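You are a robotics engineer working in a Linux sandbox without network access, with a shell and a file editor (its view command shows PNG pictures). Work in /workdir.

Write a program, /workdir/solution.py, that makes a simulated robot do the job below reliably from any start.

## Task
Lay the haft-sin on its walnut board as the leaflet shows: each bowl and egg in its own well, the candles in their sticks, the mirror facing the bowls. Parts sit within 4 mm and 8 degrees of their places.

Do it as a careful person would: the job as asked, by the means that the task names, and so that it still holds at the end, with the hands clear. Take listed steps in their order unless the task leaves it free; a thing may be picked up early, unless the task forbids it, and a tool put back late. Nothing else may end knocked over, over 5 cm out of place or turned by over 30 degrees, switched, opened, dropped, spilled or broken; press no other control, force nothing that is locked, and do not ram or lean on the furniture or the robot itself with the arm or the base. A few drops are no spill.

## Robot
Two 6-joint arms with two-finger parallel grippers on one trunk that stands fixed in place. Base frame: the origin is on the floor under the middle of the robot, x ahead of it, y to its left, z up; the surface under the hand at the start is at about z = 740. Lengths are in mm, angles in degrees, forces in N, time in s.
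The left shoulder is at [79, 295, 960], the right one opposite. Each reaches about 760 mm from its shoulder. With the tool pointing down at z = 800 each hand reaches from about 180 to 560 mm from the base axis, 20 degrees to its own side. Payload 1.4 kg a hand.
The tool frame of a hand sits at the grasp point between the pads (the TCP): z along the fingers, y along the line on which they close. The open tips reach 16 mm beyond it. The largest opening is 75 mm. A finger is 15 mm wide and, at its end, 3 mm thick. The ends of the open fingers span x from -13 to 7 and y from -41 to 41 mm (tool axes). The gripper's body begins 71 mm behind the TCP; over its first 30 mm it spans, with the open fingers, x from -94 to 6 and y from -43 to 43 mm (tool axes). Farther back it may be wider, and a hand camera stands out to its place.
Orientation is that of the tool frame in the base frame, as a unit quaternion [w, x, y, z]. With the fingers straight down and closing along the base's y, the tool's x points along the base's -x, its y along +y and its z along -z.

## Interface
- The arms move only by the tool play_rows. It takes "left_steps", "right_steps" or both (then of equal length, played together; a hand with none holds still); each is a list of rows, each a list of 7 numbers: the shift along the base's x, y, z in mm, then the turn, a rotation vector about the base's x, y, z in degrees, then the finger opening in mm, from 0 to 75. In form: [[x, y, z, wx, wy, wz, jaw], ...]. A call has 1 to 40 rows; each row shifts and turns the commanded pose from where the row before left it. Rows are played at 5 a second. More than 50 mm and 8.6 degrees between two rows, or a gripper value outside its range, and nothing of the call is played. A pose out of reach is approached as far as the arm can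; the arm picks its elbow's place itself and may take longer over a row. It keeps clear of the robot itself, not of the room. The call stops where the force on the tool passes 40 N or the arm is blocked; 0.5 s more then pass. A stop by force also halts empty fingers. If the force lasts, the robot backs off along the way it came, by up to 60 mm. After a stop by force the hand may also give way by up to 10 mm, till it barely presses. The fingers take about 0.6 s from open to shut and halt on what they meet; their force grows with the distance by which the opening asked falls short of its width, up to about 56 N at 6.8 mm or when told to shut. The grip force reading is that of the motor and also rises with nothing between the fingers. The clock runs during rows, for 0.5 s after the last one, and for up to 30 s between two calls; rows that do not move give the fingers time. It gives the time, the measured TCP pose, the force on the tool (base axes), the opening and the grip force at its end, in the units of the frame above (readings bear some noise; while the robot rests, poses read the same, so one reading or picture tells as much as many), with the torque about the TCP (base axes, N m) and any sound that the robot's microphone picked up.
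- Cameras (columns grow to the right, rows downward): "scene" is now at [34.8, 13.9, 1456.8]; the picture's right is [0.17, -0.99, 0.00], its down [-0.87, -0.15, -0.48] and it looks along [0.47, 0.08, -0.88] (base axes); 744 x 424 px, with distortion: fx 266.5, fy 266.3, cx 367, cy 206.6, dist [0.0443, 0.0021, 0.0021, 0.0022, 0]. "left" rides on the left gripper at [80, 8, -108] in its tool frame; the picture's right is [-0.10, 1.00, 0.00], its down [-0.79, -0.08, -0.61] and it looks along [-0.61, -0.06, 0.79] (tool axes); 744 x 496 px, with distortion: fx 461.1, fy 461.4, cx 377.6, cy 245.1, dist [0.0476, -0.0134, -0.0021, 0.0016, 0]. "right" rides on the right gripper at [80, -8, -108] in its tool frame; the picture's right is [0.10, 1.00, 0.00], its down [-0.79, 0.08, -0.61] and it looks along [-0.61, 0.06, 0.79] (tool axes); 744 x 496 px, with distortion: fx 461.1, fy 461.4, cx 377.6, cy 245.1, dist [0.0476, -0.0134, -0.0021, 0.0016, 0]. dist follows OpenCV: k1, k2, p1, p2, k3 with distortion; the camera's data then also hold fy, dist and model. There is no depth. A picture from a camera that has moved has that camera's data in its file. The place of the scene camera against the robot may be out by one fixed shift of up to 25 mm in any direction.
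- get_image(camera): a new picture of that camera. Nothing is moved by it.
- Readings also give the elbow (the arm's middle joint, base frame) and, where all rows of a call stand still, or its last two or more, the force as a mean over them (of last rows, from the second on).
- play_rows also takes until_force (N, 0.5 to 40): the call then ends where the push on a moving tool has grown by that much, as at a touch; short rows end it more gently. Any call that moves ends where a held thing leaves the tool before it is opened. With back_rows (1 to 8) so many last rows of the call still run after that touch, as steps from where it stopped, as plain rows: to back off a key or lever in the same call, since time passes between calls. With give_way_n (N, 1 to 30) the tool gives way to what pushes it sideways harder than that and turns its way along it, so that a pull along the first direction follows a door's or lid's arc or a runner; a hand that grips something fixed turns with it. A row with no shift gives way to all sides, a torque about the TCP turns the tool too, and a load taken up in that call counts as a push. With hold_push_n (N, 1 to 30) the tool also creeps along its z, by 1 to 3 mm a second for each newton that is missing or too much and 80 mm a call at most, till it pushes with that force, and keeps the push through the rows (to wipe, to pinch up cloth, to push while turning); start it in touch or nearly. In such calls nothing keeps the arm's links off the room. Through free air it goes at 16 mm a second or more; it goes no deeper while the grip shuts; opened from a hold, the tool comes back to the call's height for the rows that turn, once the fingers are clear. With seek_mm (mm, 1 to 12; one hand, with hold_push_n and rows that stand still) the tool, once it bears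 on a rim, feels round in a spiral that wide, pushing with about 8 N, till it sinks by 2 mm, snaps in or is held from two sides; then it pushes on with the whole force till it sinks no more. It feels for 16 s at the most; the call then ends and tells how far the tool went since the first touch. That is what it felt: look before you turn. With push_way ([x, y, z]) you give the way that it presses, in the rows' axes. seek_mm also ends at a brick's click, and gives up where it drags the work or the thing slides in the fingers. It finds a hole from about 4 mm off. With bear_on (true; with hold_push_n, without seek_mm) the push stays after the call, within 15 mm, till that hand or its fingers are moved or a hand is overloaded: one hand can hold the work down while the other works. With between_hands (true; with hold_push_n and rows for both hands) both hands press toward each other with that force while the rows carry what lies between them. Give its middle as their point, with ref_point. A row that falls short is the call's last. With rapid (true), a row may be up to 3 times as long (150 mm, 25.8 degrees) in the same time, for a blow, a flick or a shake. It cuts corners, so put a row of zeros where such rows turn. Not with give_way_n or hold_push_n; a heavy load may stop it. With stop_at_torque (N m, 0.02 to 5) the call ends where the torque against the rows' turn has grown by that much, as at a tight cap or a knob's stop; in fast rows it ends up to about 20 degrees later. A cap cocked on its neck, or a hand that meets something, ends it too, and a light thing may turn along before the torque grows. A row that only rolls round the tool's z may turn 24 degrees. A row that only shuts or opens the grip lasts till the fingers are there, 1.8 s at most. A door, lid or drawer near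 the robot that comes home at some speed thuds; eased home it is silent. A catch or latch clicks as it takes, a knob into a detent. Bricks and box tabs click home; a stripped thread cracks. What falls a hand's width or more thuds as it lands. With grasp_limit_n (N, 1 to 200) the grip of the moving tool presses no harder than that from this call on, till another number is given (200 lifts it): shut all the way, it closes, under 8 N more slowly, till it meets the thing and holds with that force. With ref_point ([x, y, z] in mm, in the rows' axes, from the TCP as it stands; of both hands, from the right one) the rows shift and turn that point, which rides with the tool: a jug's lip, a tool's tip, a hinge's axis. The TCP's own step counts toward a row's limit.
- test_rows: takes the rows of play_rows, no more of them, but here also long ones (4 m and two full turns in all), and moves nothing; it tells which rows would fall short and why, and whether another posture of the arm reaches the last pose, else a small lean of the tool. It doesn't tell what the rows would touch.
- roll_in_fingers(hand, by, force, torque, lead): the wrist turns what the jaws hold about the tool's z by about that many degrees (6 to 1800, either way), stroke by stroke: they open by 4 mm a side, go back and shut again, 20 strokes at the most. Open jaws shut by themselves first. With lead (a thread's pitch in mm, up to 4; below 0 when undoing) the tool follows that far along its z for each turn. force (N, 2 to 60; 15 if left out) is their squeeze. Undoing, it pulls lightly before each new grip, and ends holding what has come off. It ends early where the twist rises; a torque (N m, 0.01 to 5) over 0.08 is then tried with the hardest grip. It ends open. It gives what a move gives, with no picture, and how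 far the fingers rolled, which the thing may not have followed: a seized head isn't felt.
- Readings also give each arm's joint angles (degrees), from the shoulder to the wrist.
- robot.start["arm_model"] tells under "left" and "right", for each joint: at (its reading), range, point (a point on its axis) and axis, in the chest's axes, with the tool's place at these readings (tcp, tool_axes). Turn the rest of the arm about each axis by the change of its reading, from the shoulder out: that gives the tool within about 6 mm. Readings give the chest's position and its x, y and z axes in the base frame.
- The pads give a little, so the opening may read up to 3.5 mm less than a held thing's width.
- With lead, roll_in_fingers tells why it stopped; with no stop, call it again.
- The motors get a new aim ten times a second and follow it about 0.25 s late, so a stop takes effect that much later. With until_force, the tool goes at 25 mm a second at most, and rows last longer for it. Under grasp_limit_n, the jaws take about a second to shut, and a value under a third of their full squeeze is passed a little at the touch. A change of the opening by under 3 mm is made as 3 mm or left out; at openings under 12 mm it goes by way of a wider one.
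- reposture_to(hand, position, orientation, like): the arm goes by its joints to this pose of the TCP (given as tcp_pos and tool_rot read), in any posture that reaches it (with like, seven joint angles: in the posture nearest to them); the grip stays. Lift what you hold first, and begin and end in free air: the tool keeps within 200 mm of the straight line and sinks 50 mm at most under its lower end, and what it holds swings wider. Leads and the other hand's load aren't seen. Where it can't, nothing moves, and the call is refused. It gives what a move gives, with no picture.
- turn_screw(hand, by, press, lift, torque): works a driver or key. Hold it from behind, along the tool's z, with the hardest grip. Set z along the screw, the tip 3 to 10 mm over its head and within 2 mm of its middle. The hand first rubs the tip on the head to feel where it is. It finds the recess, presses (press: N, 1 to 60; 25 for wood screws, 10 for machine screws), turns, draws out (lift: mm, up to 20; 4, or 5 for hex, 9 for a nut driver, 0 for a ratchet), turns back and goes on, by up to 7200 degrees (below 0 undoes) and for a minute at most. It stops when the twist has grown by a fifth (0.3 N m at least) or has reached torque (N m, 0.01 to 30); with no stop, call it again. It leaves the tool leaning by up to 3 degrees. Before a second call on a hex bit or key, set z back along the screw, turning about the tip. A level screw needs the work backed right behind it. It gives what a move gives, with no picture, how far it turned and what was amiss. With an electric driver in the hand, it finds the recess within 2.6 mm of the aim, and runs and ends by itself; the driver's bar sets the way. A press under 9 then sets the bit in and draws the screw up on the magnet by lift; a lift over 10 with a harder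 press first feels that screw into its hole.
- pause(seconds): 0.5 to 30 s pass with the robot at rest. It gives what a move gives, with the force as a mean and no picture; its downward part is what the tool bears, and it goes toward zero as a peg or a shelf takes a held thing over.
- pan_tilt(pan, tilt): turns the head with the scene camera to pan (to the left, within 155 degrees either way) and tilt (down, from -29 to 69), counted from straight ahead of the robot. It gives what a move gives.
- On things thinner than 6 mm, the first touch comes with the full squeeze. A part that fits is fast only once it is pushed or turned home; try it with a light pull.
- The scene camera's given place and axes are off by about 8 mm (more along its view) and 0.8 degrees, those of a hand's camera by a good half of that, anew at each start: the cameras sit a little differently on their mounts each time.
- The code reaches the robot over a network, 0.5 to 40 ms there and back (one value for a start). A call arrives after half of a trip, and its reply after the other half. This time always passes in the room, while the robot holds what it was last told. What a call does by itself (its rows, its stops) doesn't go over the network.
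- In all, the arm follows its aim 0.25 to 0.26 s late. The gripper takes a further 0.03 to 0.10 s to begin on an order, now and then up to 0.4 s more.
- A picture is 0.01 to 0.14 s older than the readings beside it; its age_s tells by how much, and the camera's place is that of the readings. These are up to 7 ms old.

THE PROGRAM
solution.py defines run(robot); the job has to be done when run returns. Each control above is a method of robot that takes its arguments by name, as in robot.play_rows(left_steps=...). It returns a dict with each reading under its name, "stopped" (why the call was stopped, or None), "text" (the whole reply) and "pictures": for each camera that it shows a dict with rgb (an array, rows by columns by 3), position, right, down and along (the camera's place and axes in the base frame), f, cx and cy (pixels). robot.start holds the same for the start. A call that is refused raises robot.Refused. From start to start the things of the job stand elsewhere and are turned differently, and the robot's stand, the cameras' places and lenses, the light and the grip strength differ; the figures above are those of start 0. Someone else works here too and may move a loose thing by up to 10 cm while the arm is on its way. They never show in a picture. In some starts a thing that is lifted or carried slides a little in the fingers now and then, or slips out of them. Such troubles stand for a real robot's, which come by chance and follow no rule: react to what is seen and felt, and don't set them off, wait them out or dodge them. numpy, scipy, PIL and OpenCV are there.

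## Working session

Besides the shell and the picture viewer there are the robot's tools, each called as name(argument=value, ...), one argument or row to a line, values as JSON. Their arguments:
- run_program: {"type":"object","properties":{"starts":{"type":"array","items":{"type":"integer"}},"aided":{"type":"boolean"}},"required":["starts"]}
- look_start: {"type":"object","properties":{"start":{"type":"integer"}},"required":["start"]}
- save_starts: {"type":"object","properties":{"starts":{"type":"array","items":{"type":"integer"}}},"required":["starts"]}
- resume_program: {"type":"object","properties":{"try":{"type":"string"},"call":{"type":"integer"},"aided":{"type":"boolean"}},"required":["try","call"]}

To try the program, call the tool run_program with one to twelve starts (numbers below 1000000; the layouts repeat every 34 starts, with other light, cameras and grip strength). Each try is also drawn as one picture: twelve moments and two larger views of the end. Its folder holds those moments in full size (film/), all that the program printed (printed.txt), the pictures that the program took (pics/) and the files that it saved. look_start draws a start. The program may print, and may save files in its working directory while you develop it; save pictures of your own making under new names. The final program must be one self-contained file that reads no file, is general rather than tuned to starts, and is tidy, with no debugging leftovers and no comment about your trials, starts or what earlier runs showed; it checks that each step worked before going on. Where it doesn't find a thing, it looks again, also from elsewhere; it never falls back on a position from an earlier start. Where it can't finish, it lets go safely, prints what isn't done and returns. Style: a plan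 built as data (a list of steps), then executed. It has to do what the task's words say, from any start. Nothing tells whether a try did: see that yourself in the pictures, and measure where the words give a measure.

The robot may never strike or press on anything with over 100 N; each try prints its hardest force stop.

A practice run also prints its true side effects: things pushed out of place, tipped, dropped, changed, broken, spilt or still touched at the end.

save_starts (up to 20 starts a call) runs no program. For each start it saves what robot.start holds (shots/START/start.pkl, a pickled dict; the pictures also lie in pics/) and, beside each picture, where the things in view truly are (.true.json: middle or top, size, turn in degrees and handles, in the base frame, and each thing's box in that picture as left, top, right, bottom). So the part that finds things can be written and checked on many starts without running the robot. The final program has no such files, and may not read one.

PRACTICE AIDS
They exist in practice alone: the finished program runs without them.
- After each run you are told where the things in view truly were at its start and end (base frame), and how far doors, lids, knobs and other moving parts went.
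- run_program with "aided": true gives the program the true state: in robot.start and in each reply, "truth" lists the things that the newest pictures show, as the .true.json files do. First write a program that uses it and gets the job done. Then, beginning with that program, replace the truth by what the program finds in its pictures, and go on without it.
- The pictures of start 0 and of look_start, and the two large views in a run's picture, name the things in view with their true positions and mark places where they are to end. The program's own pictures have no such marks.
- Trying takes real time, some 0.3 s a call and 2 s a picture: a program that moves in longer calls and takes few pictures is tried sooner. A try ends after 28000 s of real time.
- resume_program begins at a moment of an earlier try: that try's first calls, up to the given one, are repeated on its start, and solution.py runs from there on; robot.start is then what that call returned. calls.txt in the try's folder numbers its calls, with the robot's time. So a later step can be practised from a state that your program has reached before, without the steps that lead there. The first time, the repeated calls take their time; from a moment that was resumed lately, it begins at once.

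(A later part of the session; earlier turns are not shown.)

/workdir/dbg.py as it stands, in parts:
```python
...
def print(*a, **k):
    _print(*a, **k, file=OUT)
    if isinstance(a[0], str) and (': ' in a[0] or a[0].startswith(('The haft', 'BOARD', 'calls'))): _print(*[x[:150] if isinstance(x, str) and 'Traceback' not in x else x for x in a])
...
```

```bash
cd /workdir && cat > lifts.py <<'E'
import glob,re,sys,collections,numpy as np
D=collections.defaultdict(list);A=collections.defaultdict(list)
for f in sorted(glob.glob(f'runs/{sys.argv[1]}/log.txt')):
    first=False;share=None
    for l in open(f):
        if l.startswith('#'): pic=l.split()[0]+' '+l.split()[2]
        if l.startswith('=='): first=True;seat=l[3:].split(' left ')[0].split(' right ')[0];n=0
        if l.startswith('gripped'): kind=l.split('[')[0][8:].strip();A[kind].append([0,0])
        if l.startswith('lifted') and first: D[kind].append(float(l.split()[-1]));first=False
        if l.startswith('aim '): A[kind][-1][0]+=1
        if l.startswith('pressed'): A[kind][-1][1]+=1
        if l.startswith('hold '): share=float(l.split()[-1]);like=l.split()[-2]
        if l.startswith('hold+'):
            o=float(l.split()[-1])
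            if o>max(share+.08,.45):
                n=[float(x) for x in re.findall(r'-?\d+\.\d*',l)];print(f[5:17],pic,kind,'like',like,share,'->',o,n[0],n[2],n[4]);share=o
for k,v in D.items(): print(k,len(v),'first-lift residual',np.percentile(v,[0,50,100]).round(1),'aims, standoffs',np.mean(A[k],0).round(1),np.max(A[k],0))
E
python lifts.py '029_*'; echo; python lifts.py '028_*' | grep first-lift
```

```text
029_start325 #103 lift mirror like 0.1 0.43 -> 0.91 25.7 7.7 -2.1
stick 4 first-lift residual [ 1.4  2.3 12.4] aims, standoffs [2. 1.] [2 1]
yellow egg 3 first-lift residual [-0.5  0.1  0.5] aims, standoffs [2.  0.7] [2 1]
foot 4 first-lift residual [0.4 1.8 5.7] aims, standoffs [1.8 0.5] [3 1]
candle 4 first-lift residual [-0.4  0.8  1.1] aims, standoffs [3.5 1. ] [5 1]
mirror 2 first-lift residual [ 2.9 10.1 17.3] aims, standoffs [2. 1.] [2 1]
apple 2 first-lift residual [3.5 4.4 5.3] aims, standoffs [4.  1.5] [5 2]
sprouts 3 first-lift residual [0.7 2.4 3.6] aims, standoffs [4.  1.7] [8 4]
samanu 3 first-lift residual [-0.4  0.   1.7] aims, standoffs [2.7 0.7] [3 1]
pink egg 3 first-lift residual [-0.2 -0.2  1.7] aims, standoffs [2.7 1. ] [4 2]
senjed 2 first-lift residual [-2.7 -0.   2.6] aims, standoffs [2. 1.] [2 1]
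coins 3 first-lift residual [-3.   2.8  3. ] aims, standoffs [1.7 0.7] [3 1]
sumac 2 first-lift residual [-1.3 -0.1  1.2] aims, standoffs [2. 1.] [2 1]
garlic 2 first-lift residual [-2.3 -1.9 -1.6] aims, standoffs [2. 1.] [2 1]

stick 37 first-lift residual [-1.2  9.3 13.4] aims, standoffs [2.3 0.8] [6 3]
foot 17 first-lift residual [ 2.6  6.2 13.4] aims, standoffs [2.8 0.6] [5 1]
candle 24 first-lift residual [-4.  -0.4  3.3] aims, standoffs [2.8 1.1] [6 2]
mirror 13 first-lift residual [ 4.8  7.6 13.8] aims, standoffs [2.8 1. ] [5 1]
apple 12 first-lift residual [-1.2  3.5  7.7] aims, standoffs [2.8 1.3] [8 4]
sprouts 13 first-lift residual [-1.   4.   4.9] aims, standoffs [2.8 1.2] [10  4]
samanu 13 first-lift residual [-1.7  0.9  3.2] aims, standoffs [2.3 0.9] [3 1]
pink egg 21 first-lift residual [-4.6  0.5 12.5] aims, standoffs [2.3 0.6] [6 2]
yellow egg 16 first-lift residual [-2.5  0.1  5.6] aims, standoffs [2.5 0.9] [4 2]
senjed 12 first-lift residual [-1.4  0.2  3.1] aims, standoffs [3.3 1.4] [13  4]
coins 12 first-lift residual [ 1.1  5.7 10.4] aims, standoffs [2.2 1.1] [5 2]
sumac 12 first-lift residual [-2.3 -0.1  4.6] aims, standoffs [2.2 1.1] [4 2]
garlic 12 first-lift residual [-4.  -0.4  2.3] aims, standoffs [2. 1.] [2 1]
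```

```bash
cd /workdir && grep -n -B8 -A8 "lifted stick 12" runs/029_start*/log.txt | cut -d- -f2- | cut -c1-130 | head -40; for f in runs/029_start*/log.txt; do awk '/^== sprouts/{p=1} /^== samanu/{p=0} p' $f | grep -v "^  \|^#" | cut -c1-110; done
```

```text
64-== left stick stick left 55 Grip(width=26.6, height=57, depth=4, headings=None, cost=0, spare=20) left stick 0 10
65-#21 c48 pick stick
66-refit stick [-0.9  1.2  0.4] [ 0. -0.  0.] 0.88
67-grasp stick [ 0.1 -0.4 -0.2] [-0.6 -0.6 -0.1] 0.71 26.3
68-#22 c56 pick stick
69-gripped stick [-1.2 -0.4  0.9] [-0.   0.2  0.1] 0.85
70-#23 c58 lift stick
71-hold stick [ 0.  -0.1 -0. ] [ 0.  -0.   0.1] 0.88 0.71
runs/029_start325/log.txt:72:lifted stick 12.39
73-#24 c60 lift stick
74-hold stick [ 0.2 -0.1 -0.2] [ 0.1  0.3 -0. ] 0.74 0.66
75-lifted stick -5.22
76-#25 c62 carry 
77-hold stick [ 0.  -0.  -0.1] [ 0. -0.  0.] 0.81 0.64
78-carried stick 0.29
79-#26 c64 carry  [-0.7  0.6 -1.2] [ 0.1 -0.  -0.1] 43.0
80-hold stick [-0.2  0.2 -0.8] [ 0.1 -0.3 -0.1] 0.71 0.67
== sprouts sprouts left 45 Grip(width=54, height=28, depth=6, headings=None, cost=0, spare=20) sprouts 0 6
refit sprouts [-5.9  3.1 -3.5] [ 0. -0.  0.] 0.29
sprouts: the sprouts isn't where it was; trying again
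candidate bowl [ 52.3 369.1 -17.2] [-0. -0. -0.] 0.32 0.71 0.67
candidate bowl [  5.9 368.7 -18. ] [0. 0. 0.] 0.24 0.08 0.03
fallen sprouts [ 55.  361.7 -16.1] [-13.6   3.   68.4] 0.13 0.71 0.7 13.08
candidate bowl [ 14.1 360.6 -18. ] [0. 0. 0.] 0.36 0.52 0.05
candidate bowl [ 50.2 369.2 -18.4] [0. 0. 0.] 0.32 0.71 0.81
candidate bowl [ 28.2 324.8 -18.1] [0. 0. 0.] 0.24 0.44 0.02
fallen sprouts [ 52.6 369.9 -10.7] [   8.    -3.4 -127.4] 0.17 0.66 0.71 6.99
FOUND sprouts [ 50.2 369.2  12. ] 0.0 0.5307613850345817
candidate bowl [ 49.9 369.  -17.7] [0. 0. 0.] 0.48 0.73 0.96
candidate bowl [ -6.1 352.4 -17.8] [-0. -0. -0.] 0.35 0.35 0.02
fallen sprouts [ 49.8 371.1 -13.5] [   6.     0.9 -127.5] 0.22 0.67 0.89 4.89
FOUND sprouts [ 49.9 369.   12. ] 0.0 0.6990854478710073
== sprouts sprouts left 15 Grip(width=54, height=28, depth=6, headings=None, cost=0, spare=20) stopover 0 0
refit sprouts [-0.7  0.4  0.1] [-0. -0.  0.] 0.79
grasp sprouts [-0.4  0.4 -1. ] [0.1 0.3 0. ] 0.96 52.6
gripped sprouts [-0.9 -0.3 -0.6] [-0.1 -0.1  0. ] 0.75
hold sprouts [ 0.3 -0.1 -0.5] [ 0.  -0.1 -0.1] 0.88 0.86
lifted sprouts 0.68
hold sprouts [ 0.4 -0.  -0.9] [ 0.  -0.2 -0. ] 0.86 0.82
carried sprouts 0.66
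hold sprouts [ 0.3 -0.   0. ] [ 0.1 -0.1 -0.1] 0.81 0.78
carried sprouts 0.53
hold sprouts [ 0.5 -0.  -0.9] [-0.  -0.2  0. ] 0.79 0.84
carried sprouts 0.65
hold sprouts [ 0.4  0.  -0.9] [ 0.  0. -0.] 0.78 0.73
carried sprouts 0.49
hold sprouts [ 0.4 -0.  -1. ] [-0.   0.1 -0. ] 0.82 0.71
carried sprouts 0.61
hold sprouts [ 0.5 -0.1 -1.6] [ 0.1 -0.  -0. ] 0.85 0.75
aim stopover [-1.6  4.2  9.8] [0.3 0.7 0.1] 8.98
hold sprouts [ 0.5 -0.1 -2. ] [ 0.1  0.1 -0.1] 0.9 0.74
aim stopover [-1.2  1.6  0.1] [ 0.2  0.8 -0.1] 2.16
seated? sprouts [-1.1  1.3  0.4] [-0.1  0.3  0. ] 0.87
== sprouts sprouts right 25 Grip(width=54, height=28, depth=6, headings=None, cost=0, spare=20) sprouts 0 1
refit sprouts [0.1 0.7 0.2] [-0.  0. -0.] 0.91
grasp sprouts [0.5 0.4 0.2] [ 0.2 -0.3 -0. ] 0.63 52.6
gripped sprouts [ 0.  -0.3 -0.3] [ 0.2 -0.1 -0.1] 0.75
hold sprouts [ 0.1 -0.  -0. ] [-0.3 -0.1  0.1] 0.75 0.68
lifted sprouts 2.4
hold sprouts [ 0.1 -0.   0.2] [-0.1  0.   0. ] 0.75 0.75
carried sprouts 0.42
hold sprouts [0.  0.1 0. ] [-0.1 -0.2  0. ] 0.71 0.77
carried sprouts 0.28
hold sprouts [ 0.1 -0.  -0. ] [-0.1 -0.1  0. ] 0.69 0.81
aim sprouts [-2.2  0.7 13.7] [-0.3  0.4  0.3] 8.7
hold sprouts [0.  0.  0.2] [-0.1  0.  -0. ] 0.76 0.79
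aim sprouts [ 1.1 -0.8  0.6] [-0.1  0.4 -1.1] 1.31
hold sprouts [0.2 0.2 0.7] [-0.3  0.6  0.1] 0.73 0.77
pressed sprouts [-0.4 -0.9  0.4] [0. 0. 0.] 1.52
seated? sprouts [-0.3 -0.9  0.1] [0.1 0.5 0. ] 0.93
== sprouts sprouts left 25 Grip(width=54, height=28, depth=6, headings=None, cost=0, spare=20) sprouts 0 3
refit sprouts [ 1.4  0.5 -0.5] [-0.  0.  0.] 0.95
grasp sprouts [-0.2 -0.4 -1.7] [ 0.   0.1 -0.2] 1.63 52.9
gripped sprouts [-0.6 -0.4 -0.5] [ 0.  -0.1 -0. ] 0.74
hold sprouts [ 0.2 -0.2 -0.4] [ 0.2 -0.1 -0.1] 0.85 0.77
lifted sprouts 3.6
hold sprouts [ 0.2 -0.2 -0.7] [ 0.1 -0.3 -0.1] 0.79 0.78
carried sprouts 0.5
hold sprouts [ 0.4 -0.2 -1.1] [ 0.3 -0.4 -0.1] 0.75 0.77
carried sprouts 1.04
hold sprouts [ 0.4 -0.2 -1.3] [ 0.3 -0.6 -0.1] 0.75 0.81
carried sprouts 1.43
hold sprouts [ 0.7 -0.2 -1.9] [ 0.3 -0.9 -0.2] 0.77 0.84
carried sprouts 2.4
hold sprouts [ 0.6 -0.3 -1.2] [ 0.2 -0.4 -0.1] 0.76 0.71
carried sprouts 1.24
hold sprouts [ 0.6 -0.3 -1.1] [ 0.3 -0.4 -0.1] 0.8 0.78
carried sprouts 1.19
hold sprouts [ 0.7 -0.2 -1.8] [ 0.3 -0.7 -0.1] 0.83 0.75
carried sprouts 2.21
hold sprouts [ 0.2 -0.1 -1.5] [-0.  -0.9 -0.1] 0.2 0.77
hold+ sprouts [-0.1 -0.2 -0.5] [-0.  -0.4 -0. ] 0.78
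aim sprouts [-3.2 -0.4 13.4] [ 0.4 -0.5 -0.1] 9.18
hold sprouts [ 0.3 -0.  -1.7] [-0.1 -0.9  0.1] 0.81 0.78
aim sprouts [ 0.  -0.2  0. ] [-0.2 -0.2  0.9] 0.25
hold sprouts [ 0.3 -0.1 -1.6] [ 0.  -0.9 -0. ] 0.91 0.79
pressed sprouts [ 2.  -1.4  9.6] [0. 0. 0.] 0.82
hold sprouts [ 0.2 -0.1 -1.7] [ 0.  -1.   0.1] 0.84 0.73
aim sprouts [-2.7  1.5  3.4] [0.2 0.3 0.7] 4.59
hold sprouts [ 0.2 -0.1 -1.6] [-0.  -0.9  0. ] 0.86 0.76
aim sprouts [ 0.6  0.  -1.5] [ 0.2 -0.1  0.2] 1.24
hold sprouts [ 0.2 -0.1 -1.8] [-0. -1. -0.] 0.93 0.79
pressed sprouts [ 2.1 -0.8  9.8] [0. 0. 0.] 0.62
hold sprouts [ 0.  -0.1 -1.5] [-0. -1. -0.] 0.86 0.8
aim sprouts [-0.2 -0.2  6.8] [ 0.2 -0.1  0.2] 3.5
hold sprouts [ 0.2 -0.1 -1.6] [-0. -1. -0.] 0.87 0.78
aim sprouts [-0.1 -0.5 -0.5] [0.  0.  0.6] 0.67
hold sprouts [ 0.1 -0.1 -1.6] [-0. -1.  0.] 0.93 0.79
pressed sprouts [ 2.5 -1.1  9.8] [0. 0. 0.] 0.3
hold sprouts [ 0.  -0.1 -1.4] [-0.1 -1.1 -0. ] 0.71 0.8
carried sprouts 0.32
hold sprouts [ 0.1 -0.2 -1.2] [-0. -1. -0.] 0.79 0.85
carried sprouts 0.4
hold sprouts [ 0.1 -0.1 -1.4] [-0.  -1.1 -0. ] 0.76 0.81
aim sprouts [-4.3 -1.7 10.4] [ 0.3  0.9 -0.6] 8.59
hold sprouts [ 0.2 -0.1 -1.6] [-0.  -1.1  0. ] 0.79 0.79
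aim sprouts [-0.   0.8 -0.4] [0.3 0.5 1.1] 0.75
hold sprouts [ 0.3 -0.3 -0.7] [ 0.  -0.4 -0. ] 0.81 0.77
pressed sprouts [-1.1  0.8  1.4] [0. 0. 0.] 1.49
seated? sprouts [-0.9  1.   0.2] [-0.1  0.7  0. ] 0.92
```

run_program(
  starts=[330,331,332,333,334,335,336,337,338,339,340,341],
)

```text
start 330: the program ran to its end; ended at 1283 s after 1049 calls; force stops 0; side effects: none; picture: runs/030_start330/film.png
truly, at the start (base frame, mm): walnut haft-sin board middle [509.0, 102.0, 751.0], turned -90.0 degrees; garlic bowl middle [450.0, 362.0, 772.0], turned -88.0 degrees; sumac bowl middle [529.0, 486.0, 764.0], turned -88.0 degrees; coin bowl middle [614.0, 367.0, 766.0], turned -88.0 degrees; oleaster bowl middle [448.0, 448.0, 768.0], turned -88.0 degrees; apple bowl middle [534.0, 330.0, 779.0], turned -88.0 degrees; sprout bowl middle [612.0, 453.0, 774.0], turned -88.0 degrees; pudding bowl middle [531.0, 408.0, 762.0], turned -88.0 degrees; pink painted egg ornament middle [436.0, -264.0, 776.0], turned -97.0 degrees; brass candlestick middle [528.0, -146.0, 778.0], turned -97.0 degrees; red candle middle [607.0, -153.0, 786.0], turned -97.0 degrees; yellow painted egg ornament middle [447.0, -165.0, 776.0], turned -97.0 degrees; brass candlestick middle [510.0, -301.0, 778.0], turned -97.0 degrees; red candle middle [589.0, -312.0, 786.0], turned -97.0 degrees; brass mirror foot middle [532.0, -229.0, 756.0], turned -16.0 degrees; arched mirror middle [611.0, -234.0, 801.0], turned -97.0 degrees
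truly, at the end (base frame, mm): walnut haft-sin board middle [509.0, 102.0, 751.0], turned -90.0 degrees; garlic bowl middle [436.0, 221.0, 782.0], turned -98.0 degrees; sumac bowl middle [437.0, 141.0, 774.0], turned -141.0 degrees; coin bowl middle [438.0, 61.0, 776.0], turned -136.0 degrees; oleaster bowl middle [437.0, -17.0, 778.0], turned -147.0 degrees; apple bowl middle [513.0, 182.0, 789.0], turned -135.0 degrees; sprout bowl middle [512.0, 102.0, 784.0], turned -95.0 degrees; pudding bowl middle [513.0, 23.0, 772.0], turned 179.0 degrees; pink painted egg ornament middle [511.0, 246.0, 786.0], turned -128.0 degrees; brass candlestick middle [587.0, 214.0, 788.0], turned -63.0 degrees; red candle middle [586.0, 214.0, 849.0], turned -65.0 degrees; yellow painted egg ornament middle [513.0, -41.0, 786.0], turned -66.0 degrees; brass candlestick middle [588.0, -9.0, 788.0], turned -74.0 degrees; red candle middle [588.0, -9.0, 849.0], turned -77.0 degrees; brass mirror foot middle [591.0, 104.0, 766.0], turned 90.0 degrees; arched mirror middle [591.0, 104.0, 819.0], turned -90.0 degrees
The haft-sin is laid.
calls 1049 pics 293 time 1282.8 cpu 104

start 331: the program ran to its end; ended at 1276 s after 1017 calls; force stops 0; side effects: none; picture: runs/030_start331/film.png
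truly, at the start (base frame, mm): walnut haft-sin board middle [412.0, 48.0, 751.0], turned -87.0 degrees; garlic bowl middle [338.0, 312.0, 772.0], turned -90.0 degrees; sumac bowl middle [420.0, 433.0, 764.0], turned -90.0 degrees; coin bowl middle [508.0, 302.0, 766.0], turned -33.0 degrees; oleaster bowl middle [338.0, 398.0, 768.0], turned -90.0 degrees; apple bowl middle [420.0, 277.0, 779.0], turned -90.0 degrees; sprout bowl middle [502.0, 398.0, 774.0], turned -90.0 degrees; pudding bowl middle [420.0, 355.0, 762.0], turned -90.0 degrees; pink painted egg ornament middle [336.0, -328.0, 776.0], turned -86.0 degrees; brass candlestick middle [404.0, -195.0, 778.0], turned -86.0 degrees; red candle middle [484.0, -188.0, 786.0], turned -86.0 degrees; yellow painted egg ornament middle [329.0, -229.0, 776.0], turned -86.0 degrees; brass candlestick middle [467.0, -303.0, 778.0], turned 0.0 degrees; red candle middle [495.0, -347.0, 786.0], turned -86.0 degrees; brass mirror foot middle [410.0, -273.0, 756.0], turned -86.0 degrees; arched mirror middle [503.0, -266.0, 801.0], turned -86.0 degrees
truly, at the end (base frame, mm): walnut haft-sin board middle [413.0, 48.0, 751.0], turned -87.0 degrees; garlic bowl middle [336.0, 164.0, 782.0], turned -111.0 degrees; sumac bowl middle [338.0, 85.0, 774.0], turned -156.0 degrees; coin bowl middle [342.0, 5.0, 776.0], turned -78.0 degrees; oleaster bowl middle [346.0, -75.0, 778.0], turned -160.0 degrees; apple bowl middle [413.0, 129.0, 789.0], turned -52.0 degrees; sprout bowl middle [416.0, 48.0, 784.0], turned -96.0 degrees; pudding bowl middle [421.0, -31.0, 772.0], turned 170.0 degrees; pink painted egg ornament middle [411.0, 190.0, 786.0], turned -46.0 degrees; brass candlestick middle [487.0, 164.0, 788.0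], turned -49.0 degrees; red candle middle [487.0, 164.0, 848.0], turned -26.0 degrees; yellow painted egg ornament middle [424.0, -94.0, 786.0], turned -81.0 degrees; brass candlestick middle [495.0, -61.0, 788.0], turned 9.0 degrees; red candle middle [495.0, -60.0, 849.0], turned -62.0 degrees; brass mirror foot middle [495.0, 53.0, 766.0], turned -88.0 degrees; arched mirror middle [495.0, 53.0, 819.0], turned -88.0 degrees
left candle: the right arm was stopped: stopped in row 4 (right hand): the arm was blocked; the commanded pose is now the measured one; trying again
garlic: the left arm was stopped: stopped in row 5 (left hand): the held thing left the tool; the commanded pose is now the measured one; trying again
The haft-sin is laid.
calls 1017 pics 288 time 1276.0 cpu 101

start 332: the program ran to its end; ended at 1140 s after 867 calls; force stops 0; side effects: none; picture: runs/030_start332/film.png
truly, at the start (base frame, mm): walnut haft-sin board middle [499.0, 95.0, 751.0], turned -95.0 degrees; garlic bowl middle [428.0, 375.0, 772.0], turned -92.0 degrees; sumac bowl middle [514.0, 493.0, 764.0], turned -92.0 degrees; coin bowl middle [592.0, 369.0, 766.0], turned -92.0 degrees; oleaster bowl middle [431.0, 461.0, 768.0], turned -92.0 degrees; apple bowl middle [508.0, 337.0, 779.0], turned -92.0 degrees; sprout bowl middle [595.0, 455.0, 774.0], turned -92.0 degrees; pudding bowl middle [511.0, 415.0, 762.0], turned -92.0 degrees; pink painted egg ornament middle [437.0, -273.0, 776.0], turned -88.0 degrees; brass candlestick middle [511.0, -142.0, 778.0], turned -88.0 degrees; red candle middle [591.0, -138.0, 786.0], turned -88.0 degrees; yellow painted egg ornament middle [434.0, -173.0, 776.0], turned -88.0 degrees; brass candlestick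 middle [516.0, -298.0, 778.0], turned -88.0 degrees; red candle middle [596.0, -298.0, 786.0], turned -88.0 degrees; brass mirror foot middle [497.0, -208.0, 756.0], turned -117.0 degrees; arched mirror middle [606.0, -217.0, 801.0], turned -88.0 degrees
truly, at the end (base frame, mm): walnut haft-sin board middle [499.0, 95.0, 751.0], turned -95.0 degrees; garlic bowl middle [437.0, 220.0, 782.0], turned -114.0 degrees; sumac bowl middle [431.0, 141.0, 774.0], turned -127.0 degrees; coin bowl middle [425.0, 61.0, 776.0], turned -142.0 degrees; oleaster bowl middle [417.0, -18.0, 778.0], turned -158.0 degrees; apple bowl middle [510.0, 174.0, 789.0], turned -132.0 degrees; sprout bowl middle [502.0, 95.0, 784.0], turned -112.0 degrees; pudding bowl middle [496.0, 15.0, 772.0], turned -79.0 degrees; pink painted egg ornament middle [514.0, 237.0, 786.0], turned -118.0 degrees; brass candlestick middle [587.0, 200.0, 788.0], turned -54.0 degrees; red candle middle [588.0, 200.0, 848.0], turned -64.0 degrees; yellow painted egg ornament middle [492.0, -47.0, 786.0], turned -117.0 degrees; brass candlestick middle [567.0, -23.0, 788.0], turned -70.0 degrees; red candle middle [568.0, -23.0, 849.0], turned -60.0 degrees; brass mirror foot middle [580.0, 89.0, 766.0], turned -95.0 degrees; arched mirror middle [580.0, 90.0, 819.0], turned -93.0 degrees
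right stick: the stick isn't where it was; trying again
mirror: the right arm was stopped: stopped in row 6 (right hand): the held thing left the tool; the commanded pose is now the measured one; trying aga
senjed: the left arm was stopped: stopped in row 7 (left hand): the held thing left the tool; the commanded pose is now the measured one; trying again
The haft-sin is laid.
calls 867 pics 256 time 1139.6 cpu 112

start 333: the program ran to its end; ended at 1021 s after 806 calls; force stops 0; side effects: none; picture: runs/030_start333/film.png
truly, at the start (base frame, mm): walnut haft-sin board middle [340.0, 94.0, 751.0], turned -96.0 degrees; garlic bowl middle [296.0, 366.0, 772.0], turned -86.0 degrees; sumac bowl middle [370.0, 492.0, 764.0], turned -86.0 degrees; coin bowl middle [481.0, 402.0, 766.0], turned 1.0 degrees; oleaster bowl middle [291.0, 451.0, 768.0], turned -86.0 degrees; apple bowl middle [380.0, 336.0, 779.0], turned -86.0 degrees; sprout bowl middle [459.0, 488.0, 774.0], turned -101.0 degrees; pudding bowl middle [375.0, 414.0, 762.0], turned -86.0 degrees; pink painted egg ornament middle [292.0, -279.0, 776.0], turned -89.0 degrees; brass candlestick middle [367.0, -149.0, 778.0], turned -89.0 degrees; yellow painted egg ornament middle [290.0, -179.0, 776.0], turned -89.0 degrees; brass candlestick middle [371.0, -305.0, 778.0], turned -89.0 degrees; red candle middle [451.0, -305.0, 786.0], turned -89.0 degrees; brass mirror foot middle [369.0, -227.0, 756.0], turned -89.0 degrees; arched mirror middle [462.0, -225.0, 801.0], turned -89.0 degrees; cream bowl tray middle [375.0, 414.0, 745.0], turned -86.0 degrees
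truly, at the end (base frame, mm): walnut haft-sin board middle [340.0, 94.0, 751.0], turned -96.0 degrees; garlic bowl middle [279.0, 220.0, 782.0], turned -174.0 degrees; sumac bowl middle [271.0, 141.0, 774.0], turned -179.0 degrees; coin bowl middle [264.0, 62.0, 776.0], turned -74.0 degrees; oleaster bowl middle [256.0, -17.0, 778.0], turned 178.0 degrees; apple bowl middle [350.0, 173.0, 789.0], turned -107.0 degrees; sprout bowl middle [344.0, 94.0, 784.0], turned -104.0 degrees; pudding bowl middle [336.0, 15.0, 772.0], turned 167.0 degrees; pink painted egg ornament middle [357.0, 237.0, 786.0], turned 40.0 degrees; brass candlestick middle [428.0, 198.0, 788.0], turned -47.0 degrees; red candle middle [428.0, 198.0, 849.0], turned -66.0 degrees; yellow painted egg ornament middle [329.0, -49.0, 786.0], turned -43.0 degrees; brass candlestick middle [406.0, -25.0, 788.0], turned -47.0 degrees; red candle middle [406.0, -25.0, 849.0], turned -47.0 degrees; brass mirror foot middle [422.0, 87.0, 766.0], turned -96.0 degrees; arched mirror middle [423.0, 87.0, 819.0], turned -96.0 degrees
The haft-sin is laid.
calls 806 pics 239 time 1021.0 cpu 88

start 334: the program ran to its end; ended at 933 s after 733 calls; force stops 0; side effects: none; picture: runs/030_start334/film.png
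truly, at the start (base frame, mm): walnut haft-sin board middle [370.0, -10.0, 751.0], turned -90.0 degrees; garlic bowl middle [288.0, 262.0, 772.0], turned -90.0 degrees; sumac bowl middle [370.0, 383.0, 764.0], turned -90.0 degrees; coin bowl middle [452.0, 262.0, 766.0], turned -90.0 degrees; oleaster bowl middle [288.0, 348.0, 768.0], turned -90.0 degrees; apple bowl middle [370.0, 227.0, 779.0], turned -90.0 degrees; sprout bowl middle [467.0, 384.0, 774.0], turned 69.0 degrees; pudding bowl middle [370.0, 305.0, 762.0], turned -90.0 degrees; pink painted egg ornament middle [268.0, -368.0, 776.0], turned -96.0 degrees; brass candlestick middle [359.0, -248.0, 778.0], turned -96.0 degrees; red candle middle [438.0, -255.0, 786.0], turned -96.0 degrees; yellow painted egg ornament middle [278.0, -268.0, 776.0], turned -96.0 degrees; brass candlestick middle [342.0, -404.0, 778.0], turned -96.0 degrees; red candle middle [422.0, -414.0, 786.0], turned -96.0 degrees; brass mirror foot middle [362.0, -326.0, 756.0], turned 89.0 degrees; arched mirror middle [443.0, -336.0, 801.0], turned -96.0 degrees
truly, at the end (base frame, mm): walnut haft-sin board middle [370.0, -10.0, 751.0], turned -90.0 degrees; garlic bowl middle [298.0, 111.0, 782.0], turned -86.0 degrees; sumac bowl middle [299.0, 30.0, 774.0], turned -150.0 degrees; coin bowl middle [297.0, -50.0, 776.0], turned -138.0 degrees; oleaster bowl middle [298.0, -129.0, 778.0], turned 161.0 degrees; apple bowl middle [374.0, 71.0, 789.0], turned -42.0 degrees; sprout bowl middle [373.0, -9.0, 784.0], turned 64.0 degrees; pudding bowl middle [374.0, -89.0, 772.0], turned 171.0 degrees; pink painted egg ornament middle [373.0, 133.0, 786.0], turned 37.0 degrees; brass candlestick middle [447.0, -123.0, 788.0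], turned -81.0 degrees; red candle middle [448.0, -122.0, 849.0], turned -69.0 degrees; yellow painted egg ornament middle [373.0, -153.0, 786.0], turned 22.0 degrees; brass candlestick middle [448.0, 101.0, 788.0], turned -31.0 degrees; red candle middle [448.0, 101.0, 849.0], turned -34.0 degrees; brass mirror foot middle [453.0, -9.0, 766.0], turned 90.0 degrees; arched mirror middle [453.0, -9.0, 819.0], turned -90.0 degrees
The haft-sin is laid.
calls 733 pics 228 time 933.2 cpu 82

start 335: the program ran to its end; ended at 980 s after 788 calls; force stops 0; side effects: none; picture: runs/030_start335/film.png
truly, at the start (base frame, mm): walnut haft-sin board middle [382.0, 1.0, 751.0], turned -90.0 degrees; garlic bowl middle [326.0, 278.0, 772.0], turned -95.0 degrees; sumac bowl middle [418.0, 392.0, 764.0], turned -95.0 degrees; coin bowl middle [511.0, 251.0, 766.0], turned -169.0 degrees; oleaster bowl middle [333.0, 364.0, 768.0], turned -95.0 degrees; apple bowl middle [405.0, 237.0, 779.0], turned -95.0 degrees; sprout bowl middle [515.0, 392.0, 774.0], turned -92.0 degrees; pudding bowl middle [411.0, 314.0, 762.0], turned -95.0 degrees; pink painted egg ornament middle [323.0, -378.0, 776.0], turned -86.0 degrees; brass candlestick middle [391.0, -245.0, 778.0], turned -86.0 degrees; red candle middle [471.0, -237.0, 786.0], turned -86.0 degrees; yellow painted egg ornament middle [316.0, -278.0, 776.0], turned -86.0 degrees; brass candlestick middle [402.0, -401.0, 778.0], turned -86.0 degrees; red candle middle [482.0, -397.0, 786.0], turned -86.0 degrees; brass mirror foot middle [397.0, -323.0, 756.0], turned -86.0 degrees; arched mirror middle [490.0, -316.0, 801.0], turned -86.0 degrees
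truly, at the end (base frame, mm): walnut haft-sin board middle [382.0, 1.0, 751.0], turned -90.0 degrees; garlic bowl middle [309.0, 121.0, 782.0], turned -117.0 degrees; sumac bowl middle [310.0, 42.0, 774.0], turned -156.0 degrees; coin bowl middle [310.0, -39.0, 776.0], turned 142.0 degrees; oleaster bowl middle [312.0, -118.0, 778.0], turned 142.0 degrees; apple bowl middle [385.0, 82.0, 789.0], turned -48.0 degrees; sprout bowl middle [386.0, 2.0, 784.0], turned -96.0 degrees; pudding bowl middle [387.0, -78.0, 772.0], turned 173.0 degrees; pink painted egg ornament middle [385.0, 144.0, 786.0], turned 14.0 degrees; brass candlestick middle [460.0, -110.0, 788.0], turned -71.0 degrees; red candle middle [461.0, -109.0, 849.0], turned -59.0 degrees; yellow painted egg ornament middle [387.0, -142.0, 786.0], turned 4.0 degrees; brass candlestick middle [459.0, 114.0, 788.0], turned -24.0 degrees; red candle middle [460.0, 115.0, 849.0], turned -28.0 degrees; brass mirror foot middle [465.0, 3.0, 766.0], turned -89.0 degrees; arched mirror middle [465.0, 3.0, 819.0], turned -89.0 degrees
The haft-sin is laid.
calls 788 pics 237 time 979.7 cpu 89

start 336: the program ran to its end; ended at 1083 s after 812 calls; force stops 0; side effects: none; picture: runs/030_start336/film.png
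truly, at the start (base frame, mm): walnut haft-sin board middle [370.0, 90.0, 751.0], turned -90.0 degrees; garlic bowl middle [288.0, 362.0, 772.0], turned -90.0 degrees; sumac bowl middle [370.0, 483.0, 764.0], turned -90.0 degrees; coin bowl middle [452.0, 362.0, 766.0], turned -90.0 degrees; oleaster bowl middle [288.0, 448.0, 768.0], turned -90.0 degrees; apple bowl middle [370.0, 327.0, 779.0], turned -90.0 degrees; sprout bowl middle [448.0, 460.0, 774.0], turned 35.0 degrees; pudding bowl middle [370.0, 405.0, 762.0], turned -90.0 degrees; pink painted egg ornament middle [295.0, -280.0, 776.0], turned -87.0 degrees; brass candlestick middle [368.0, -148.0, 778.0], turned -87.0 degrees; red candle middle [447.0, -143.0, 786.0], turned -87.0 degrees; yellow painted egg ornament middle [291.0, -180.0, 776.0], turned -87.0 degrees; brass candlestick middle [398.0, -295.0, 778.0], turned -7.0 degrees; red candle middle [455.0, -302.0, 786.0], turned -87.0 degrees; brass mirror foot middle [371.0, -226.0, 756.0], turned -87.0 degrees; arched mirror middle [464.0, -222.0, 801.0], turned -87.0 degrees
truly, at the end (base frame, mm): walnut haft-sin board middle [370.0, 90.0, 751.0], turned -90.0 degrees; garlic bowl middle [299.0, 209.0, 782.0], turned -177.0 degrees; sumac bowl middle [298.0, 130.0, 774.0], turned -167.0 degrees; coin bowl middle [297.0, 51.0, 776.0], turned 171.0 degrees; oleaster bowl middle [298.0, -29.0, 778.0], turned 161.0 degrees; apple bowl middle [373.0, 171.0, 789.0], turned -128.0 degrees; sprout bowl middle [373.0, 90.0, 784.0], turned 18.0 degrees; pudding bowl middle [374.0, 11.0, 772.0], turned 167.0 degrees; pink painted egg ornament middle [374.0, 234.0, 786.0], turned 38.0 degrees; brass candlestick middle [448.0, 203.0, 788.0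], turned -34.0 degrees; red candle middle [448.0, 203.0, 848.0], turned -51.0 degrees; yellow painted egg ornament middle [374.0, -53.0, 786.0], turned -97.0 degrees; brass candlestick middle [447.0, -22.0, 788.0], turned -158.0 degrees; red candle middle [447.0, -22.0, 848.0], turned -49.0 degrees; brass mirror foot middle [453.0, 91.0, 766.0], turned -90.0 degrees; arched mirror middle [453.0, 91.0, 819.0], turned -90.0 degrees
right stick: the grip missed the stick; trying again
coins: the left arm was stopped: stopped in row 7 (left hand): the held thing left the tool; the commanded pose is now the measured one; trying again
The haft-sin is laid.
calls 812 pics 242 time 1083.0 cpu 98

start 337: the program ran to its end; ended at 1043 s after 798 calls; force stops 0; side effects: none; picture: runs/030_start337/film.png
truly, at the start (base frame, mm): walnut haft-sin board middle [421.0, 38.0, 751.0], turned -89.0 degrees; garlic bowl middle [386.0, 328.0, 772.0], turned -95.0 degrees; sumac bowl middle [478.0, 441.0, 764.0], turned -95.0 degrees; oleaster bowl middle [394.0, 413.0, 768.0], turned -95.0 degrees; apple bowl middle [465.0, 286.0, 779.0], turned -95.0 degrees; sprout bowl middle [557.0, 399.0, 774.0], turned -95.0 degrees; pudding bowl middle [472.0, 364.0, 762.0], turned -95.0 degrees; pink painted egg ornament middle [368.0, -328.0, 776.0], turned -89.0 degrees; brass candlestick middle [444.0, -199.0, 778.0], turned -89.0 degrees; red candle middle [524.0, -196.0, 786.0], turned -89.0 degrees; yellow painted egg ornament middle [366.0, -228.0, 776.0], turned -89.0 degrees; brass candlestick middle [446.0, -355.0, 778.0], turned -89.0 degrees; red candle middle [526.0, -356.0, 786.0], turned -89.0 degrees; brass mirror foot middle [445.0,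 -277.0, 756.0], turned -89.0 degrees; arched mirror middle [538.0, -276.0, 801.0], turned -89.0 degrees; white candle tray middle [450.0, -277.0, 750.0], turned -89.0 degrees
truly, at the end (base frame, mm): walnut haft-sin board middle [421.0, 38.0, 751.0], turned -89.0 degrees; garlic bowl middle [346.0, 157.0, 782.0], turned -137.0 degrees; sumac bowl middle [347.0, 77.0, 774.0], turned -152.0 degrees; coin bowl middle [349.0, -3.0, 776.0], turned -133.0 degrees; oleaster bowl middle [352.0, -84.0, 778.0], turned -166.0 degrees; apple bowl middle [423.0, 118.0, 789.0], turned -120.0 degrees; sprout bowl middle [425.0, 39.0, 784.0], turned -102.0 degrees; pudding bowl middle [427.0, -41.0, 772.0], turned 173.0 degrees; pink painted egg ornament middle [422.0, 181.0, 786.0], turned -37.0 degrees; brass candlestick middle [501.0, -72.0, 788.0], turned -77.0 degrees; red candle middle [500.0, -73.0, 848.0], turned -65.0 degrees; yellow painted egg ornament middle [429.0, -104.0, 786.0], turned -64.0 degrees; brass candlestick middle [497.0, 151.0, 788.0], turned -35.0 degrees; red candle middle [497.0, 151.0, 848.0], turned -57.0 degrees; brass mirror foot middle [504.0, 41.0, 766.0], turned -89.0 degrees; arched mirror middle [503.0, 42.0, 819.0], turned -89.0 degrees
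left stick: the left arm was stopped: stopped in row 6 (left hand): the arm was blocked; the commanded pose is now the measured one; trying again
Letting go: the left arm was stopped: stopped in row 7 (left hand): the arm was blocked; the commanded pose is now the measured one
The haft-sin is laid.
calls 798 pics 241 time 1042.8 cpu 95

start 338: the program ran to its end; ended at 990 s after 799 calls; force stops 0; side effects: none; picture: runs/030_start338/film.png
truly, at the start (base frame, mm): walnut haft-sin board middle [419.0, -8.0, 751.0], turned -91.0 degrees; garlic bowl middle [359.0, 266.0, 772.0], turned -87.0 degrees; sumac bowl middle [435.0, 391.0, 764.0], turned -87.0 degrees; coin bowl middle [546.0, 272.0, 766.0], turned 102.0 degrees; oleaster bowl middle [355.0, 352.0, 768.0], turned -87.0 degrees; apple bowl middle [443.0, 235.0, 779.0], turned -87.0 degrees; sprout bowl middle [521.0, 376.0, 774.0], turned -76.0 degrees; pudding bowl middle [439.0, 313.0, 762.0], turned -87.0 degrees; pink painted egg ornament middle [333.0, -376.0, 776.0], turned -88.0 degrees; brass candlestick middle [407.0, -245.0, 778.0], turned -88.0 degrees; red candle middle [487.0, -240.0, 786.0], turned -88.0 degrees; yellow painted egg ornament middle [330.0, -276.0, 776.0], turned -88.0 degrees; brass candlestick middle [392.0, -405.0, 778.0], turned -158.0 degrees; red candle middle [492.0, -400.0, 786.0], turned -88.0 degrees; brass mirror foot middle [384.0, -330.0, 756.0], turned 95.0 degrees; arched mirror middle [502.0, -319.0, 801.0], turned -88.0 degrees
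truly, at the end (base frame, mm): walnut haft-sin board middle [419.0, -8.0, 751.0], turned -91.0 degrees; garlic bowl middle [351.0, 113.0, 782.0], turned -122.0 degrees; sumac bowl middle [348.0, 35.0, 774.0], turned -142.0 degrees; coin bowl middle [346.0, -47.0, 776.0], turned 55.0 degrees; oleaster bowl middle [343.0, -125.0, 778.0], turned -151.0 degrees; apple bowl middle [425.0, 73.0, 789.0], turned -49.0 degrees; sprout bowl middle [423.0, -7.0, 784.0], turned -85.0 degrees; pudding bowl middle [421.0, -87.0, 772.0], turned 176.0 degrees; pink painted egg ornament middle [426.0, 135.0, 786.0], turned 7.0 degrees; brass candlestick middle [500.0, 101.0, 788.0], turned -56.0 degrees; red candle middle [494.0, -121.0, 849.0], turned -62.0 degrees; yellow painted egg ornament middle [420.0, -150.0, 786.0], turned -90.0 degrees; brass candlestick middle [493.0, -122.0, 788.0], turned -119.0 degrees; red candle middle [500.0, 101.0, 849.0], turned -34.0 degrees; brass mirror foot middle [502.0, -9.0, 766.0], turned 89.0 degrees; arched mirror middle [503.0, -8.0, 819.0], turned -91.0 degrees
The haft-sin is laid.
calls 799 pics 235 time 990.4 cpu 90

start 339: the program ran to its end; ended at 1154 s after 870 calls; force stops 0; side effects: none; picture: runs/030_start339/film.png
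truly, at the start (base frame, mm): walnut haft-sin board middle [415.0, -14.0, 751.0], turned -92.0 degrees; garlic bowl middle [338.0, 262.0, 772.0], turned -90.0 degrees; sumac bowl middle [420.0, 383.0, 764.0], turned -90.0 degrees; coin bowl middle [502.0, 262.0, 766.0], turned -90.0 degrees; oleaster bowl middle [338.0, 348.0, 768.0], turned -90.0 degrees; apple bowl middle [420.0, 227.0, 779.0], turned -90.0 degrees; sprout bowl middle [502.0, 348.0, 774.0], turned -90.0 degrees; pudding bowl middle [420.0, 305.0, 762.0], turned -90.0 degrees; pink painted egg ornament middle [337.0, -375.0, 776.0], turned -90.0 degrees; brass candlestick middle [415.0, -247.0, 778.0], turned -90.0 degrees; red candle middle [495.0, -245.0, 786.0], turned -90.0 degrees; yellow painted egg ornament middle [337.0, -275.0, 776.0], turned -90.0 degrees; brass candlestick middle [395.0, -400.0, 778.0], turned 21.0 degrees; red candle middle [495.0, -405.0, 786.0], turned -90.0 degrees; brass mirror foot middle [415.0, -325.0, 756.0], turned -90.0 degrees; arched mirror middle [508.0, -325.0, 801.0], turned -90.0 degrees
truly, at the end (base frame, mm): walnut haft-sin board middle [415.0, -14.0, 751.0], turned -92.0 degrees; garlic bowl middle [348.0, 109.0, 782.0], turned -123.0 degrees; sumac bowl middle [345.0, 30.0, 774.0], turned -144.0 degrees; coin bowl middle [341.0, -50.0, 776.0], turned -134.0 degrees; oleaster bowl middle [339.0, -132.0, 778.0], turned -158.0 degrees; apple bowl middle [422.0, 67.0, 789.0], turned -51.0 degrees; sprout bowl middle [419.0, -13.0, 784.0], turned -95.0 degrees; pudding bowl middle [416.0, -93.0, 772.0], turned -106.0 degrees; pink painted egg ornament middle [424.0, 129.0, 786.0], turned 30.0 degrees; brass candlestick middle [488.0, -129.0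, 788.0], turned -77.0 degrees; red candle middle [488.0, -129.0, 849.0], turned -66.0 degrees; yellow painted egg ornament middle [413.0, -157.0, 786.0], turned 2.0 degrees; brass candlestick middle [497.0, 94.0, 788.0], turned 78.0 degrees; red candle middle [497.0, 94.0, 849.0], turned -37.0 degrees; brass mirror foot middle [498.0, -16.0, 766.0], turned -92.0 degrees; arched mirror middle [498.0, -16.0, 819.0], turned -92.0 degrees
pink egg: the pink egg isn't where it was; trying again
pink egg: the pink egg has slipped out of the fingers; trying again
The haft-sin is laid.
calls 870 pics 254 time 1154.0 cpu 133

start 340: the program ran to its end; ended at 1012 s after 759 calls; force stops 0; side effects: none; picture: runs/030_start340/film.png
truly, at the start (base frame, mm): walnut haft-sin board middle [420.0, 90.0, 751.0], turned -90.0 degrees; garlic bowl middle [328.0, 362.0, 772.0], turned -81.0 degrees; sumac bowl middle [391.0, 494.0, 764.0], turned -81.0 degrees; coin bowl middle [490.0, 387.0, 766.0], turned -81.0 degrees; oleaster bowl middle [315.0, 447.0, 768.0], turned -81.0 degrees; apple bowl middle [415.0, 340.0, 779.0], turned -81.0 degrees; sprout bowl middle [473.0, 492.0, 774.0], turned -104.0 degrees; pudding bowl middle [403.0, 417.0, 762.0], turned -81.0 degrees; pink painted egg ornament middle [322.0, -264.0, 776.0], turned -92.0 degrees; brass candlestick middle [405.0, -139.0, 778.0], turned -92.0 degrees; red candle middle [485.0, -140.0, 786.0], turned -92.0 degrees; yellow painted egg ornament middle [326.0, -164.0, 776.0], turned -92.0 degrees; brass candlestick middle [399.0, -295.0, 778.0], turned -92.0 degrees; red candle middle [479.0, -300.0, 786.0], turned -92.0 degrees; brass mirror foot middle [422.0, -213.0, 756.0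], turned -56.0 degrees; arched mirror middle [495.0, -221.0, 801.0], turned -92.0 degrees
truly, at the end (base frame, mm): walnut haft-sin board middle [420.0, 90.0, 751.0], turned -90.0 degrees; garlic bowl middle [347.0, 211.0, 782.0], turned -110.0 degrees; sumac bowl middle [347.0, 130.0, 774.0], turned -150.0 degrees; coin bowl middle [347.0, 51.0, 776.0], turned -142.0 degrees; oleaster bowl middle [348.0, -30.0, 778.0], turned -169.0 degrees; apple bowl middle [423.0, 170.0, 789.0], turned -127.0 degrees; sprout bowl middle [423.0, 91.0, 784.0], turned -127.0 degrees; pudding bowl middle [424.0, 11.0, 772.0], turned -178.0 degrees; pink painted egg ornament middle [424.0, 234.0, 786.0], turned -2.0 degrees; brass candlestick middle [498.0, 203.0, 788.0], turned -52.0 degrees; red candle middle [498.0, 203.0, 848.0], turned -60.0 degrees; yellow painted egg ornament middle [423.0, -54.0, 786.0], turned -86.0 degrees; brass candlestick middle [497.0, -22.0, 788.0], turned -62.0 degrees; red candle middle [497.0, -22.0, 849.0], turned -61.0 degrees; brass mirror foot middle [503.0, 91.0, 766.0], turned -90.0 degrees; arched mirror middle [503.0, 92.0, 819.0], turned -91.0 degrees
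The haft-sin is laid.
calls 759 pics 230 time 1011.9 cpu 89

start 341: the program ran to its end; ended at 1022 s after 781 calls; force stops 0; side effects: none; picture: runs/030_start341/film.png
truly, at the start (base frame, mm): walnut haft-sin board middle [416.0, 93.0, 751.0], turned -95.0 degrees; garlic bowl middle [332.0, 369.0, 772.0], turned -90.0 degrees; sumac bowl middle [415.0, 489.0, 764.0], turned -90.0 degrees; coin bowl middle [496.0, 368.0, 766.0], turned -90.0 degrees; oleaster bowl middle [332.0, 455.0, 768.0], turned -90.0 degrees; apple bowl middle [414.0, 333.0, 779.0], turned -90.0 degrees; sprout bowl middle [508.0, 498.0, 774.0], turned -88.0 degrees; pudding bowl middle [414.0, 411.0, 762.0], turned -90.0 degrees; pink painted egg ornament middle [337.0, -275.0, 776.0], turned -90.0 degrees; brass candlestick middle [415.0, -147.0, 778.0], turned -90.0 degrees; red candle middle [495.0, -145.0, 786.0], turned -90.0 degrees; yellow painted egg ornament middle [337.0, -175.0, 776.0], turned -90.0 degrees; brass candlestick middle [415.0, -303.0, 778.0], turned -90.0 degrees; red candle middle [495.0, -305.0, 786.0], turned -90.0 degrees; brass mirror foot middle [427.0, -234.0, 756.0], turned -101.0 degrees; arched mirror middle [508.0, -225.0, 801.0], turned -90.0 degrees
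truly, at the end (base frame, mm): walnut haft-sin board middle [417.0, 93.0, 751.0], turned -95.0 degrees; garlic bowl middle [355.0, 219.0, 782.0], turned -119.0 degrees; sumac bowl middle [348.0, 140.0, 774.0], turned -157.0 degrees; coin bowl middle [340.0, 61.0, 776.0], turned -150.0 degrees; oleaster bowl middle [335.0, -20.0, 778.0], turned -169.0 degrees; apple bowl middle [428.0, 173.0, 789.0], turned -134.0 degrees; sprout bowl middle [420.0, 94.0, 784.0], turned -111.0 degrees; pudding bowl middle [413.0, 15.0, 772.0], turned -177.0 degrees; pink painted egg ornament middle [433.0, 236.0, 786.0], turned -88.0 degrees; brass candlestick middle [505.0, 199.0, 788.0], turned -50.0 degrees; red candle middle [505.0, 198.0, 849.0], turned -57.0 degrees; yellow painted egg ornament middle [408.0, -48.0, 786.0], turned -79.0 degrees; brass candlestick middle [484.0, -25.0, 788.0], turned -58.0 degrees; red candle middle [484.0, -25.0, 849.0], turned -58.0 degrees; brass mirror foot middle [499.0, 87.0, 766.0], turned -95.0 degrees; arched mirror middle [499.0, 88.0, 819.0], turned -97.0 degrees
The haft-sin is laid.
calls 781 pics 230 time 1021.6 cpu 86
```

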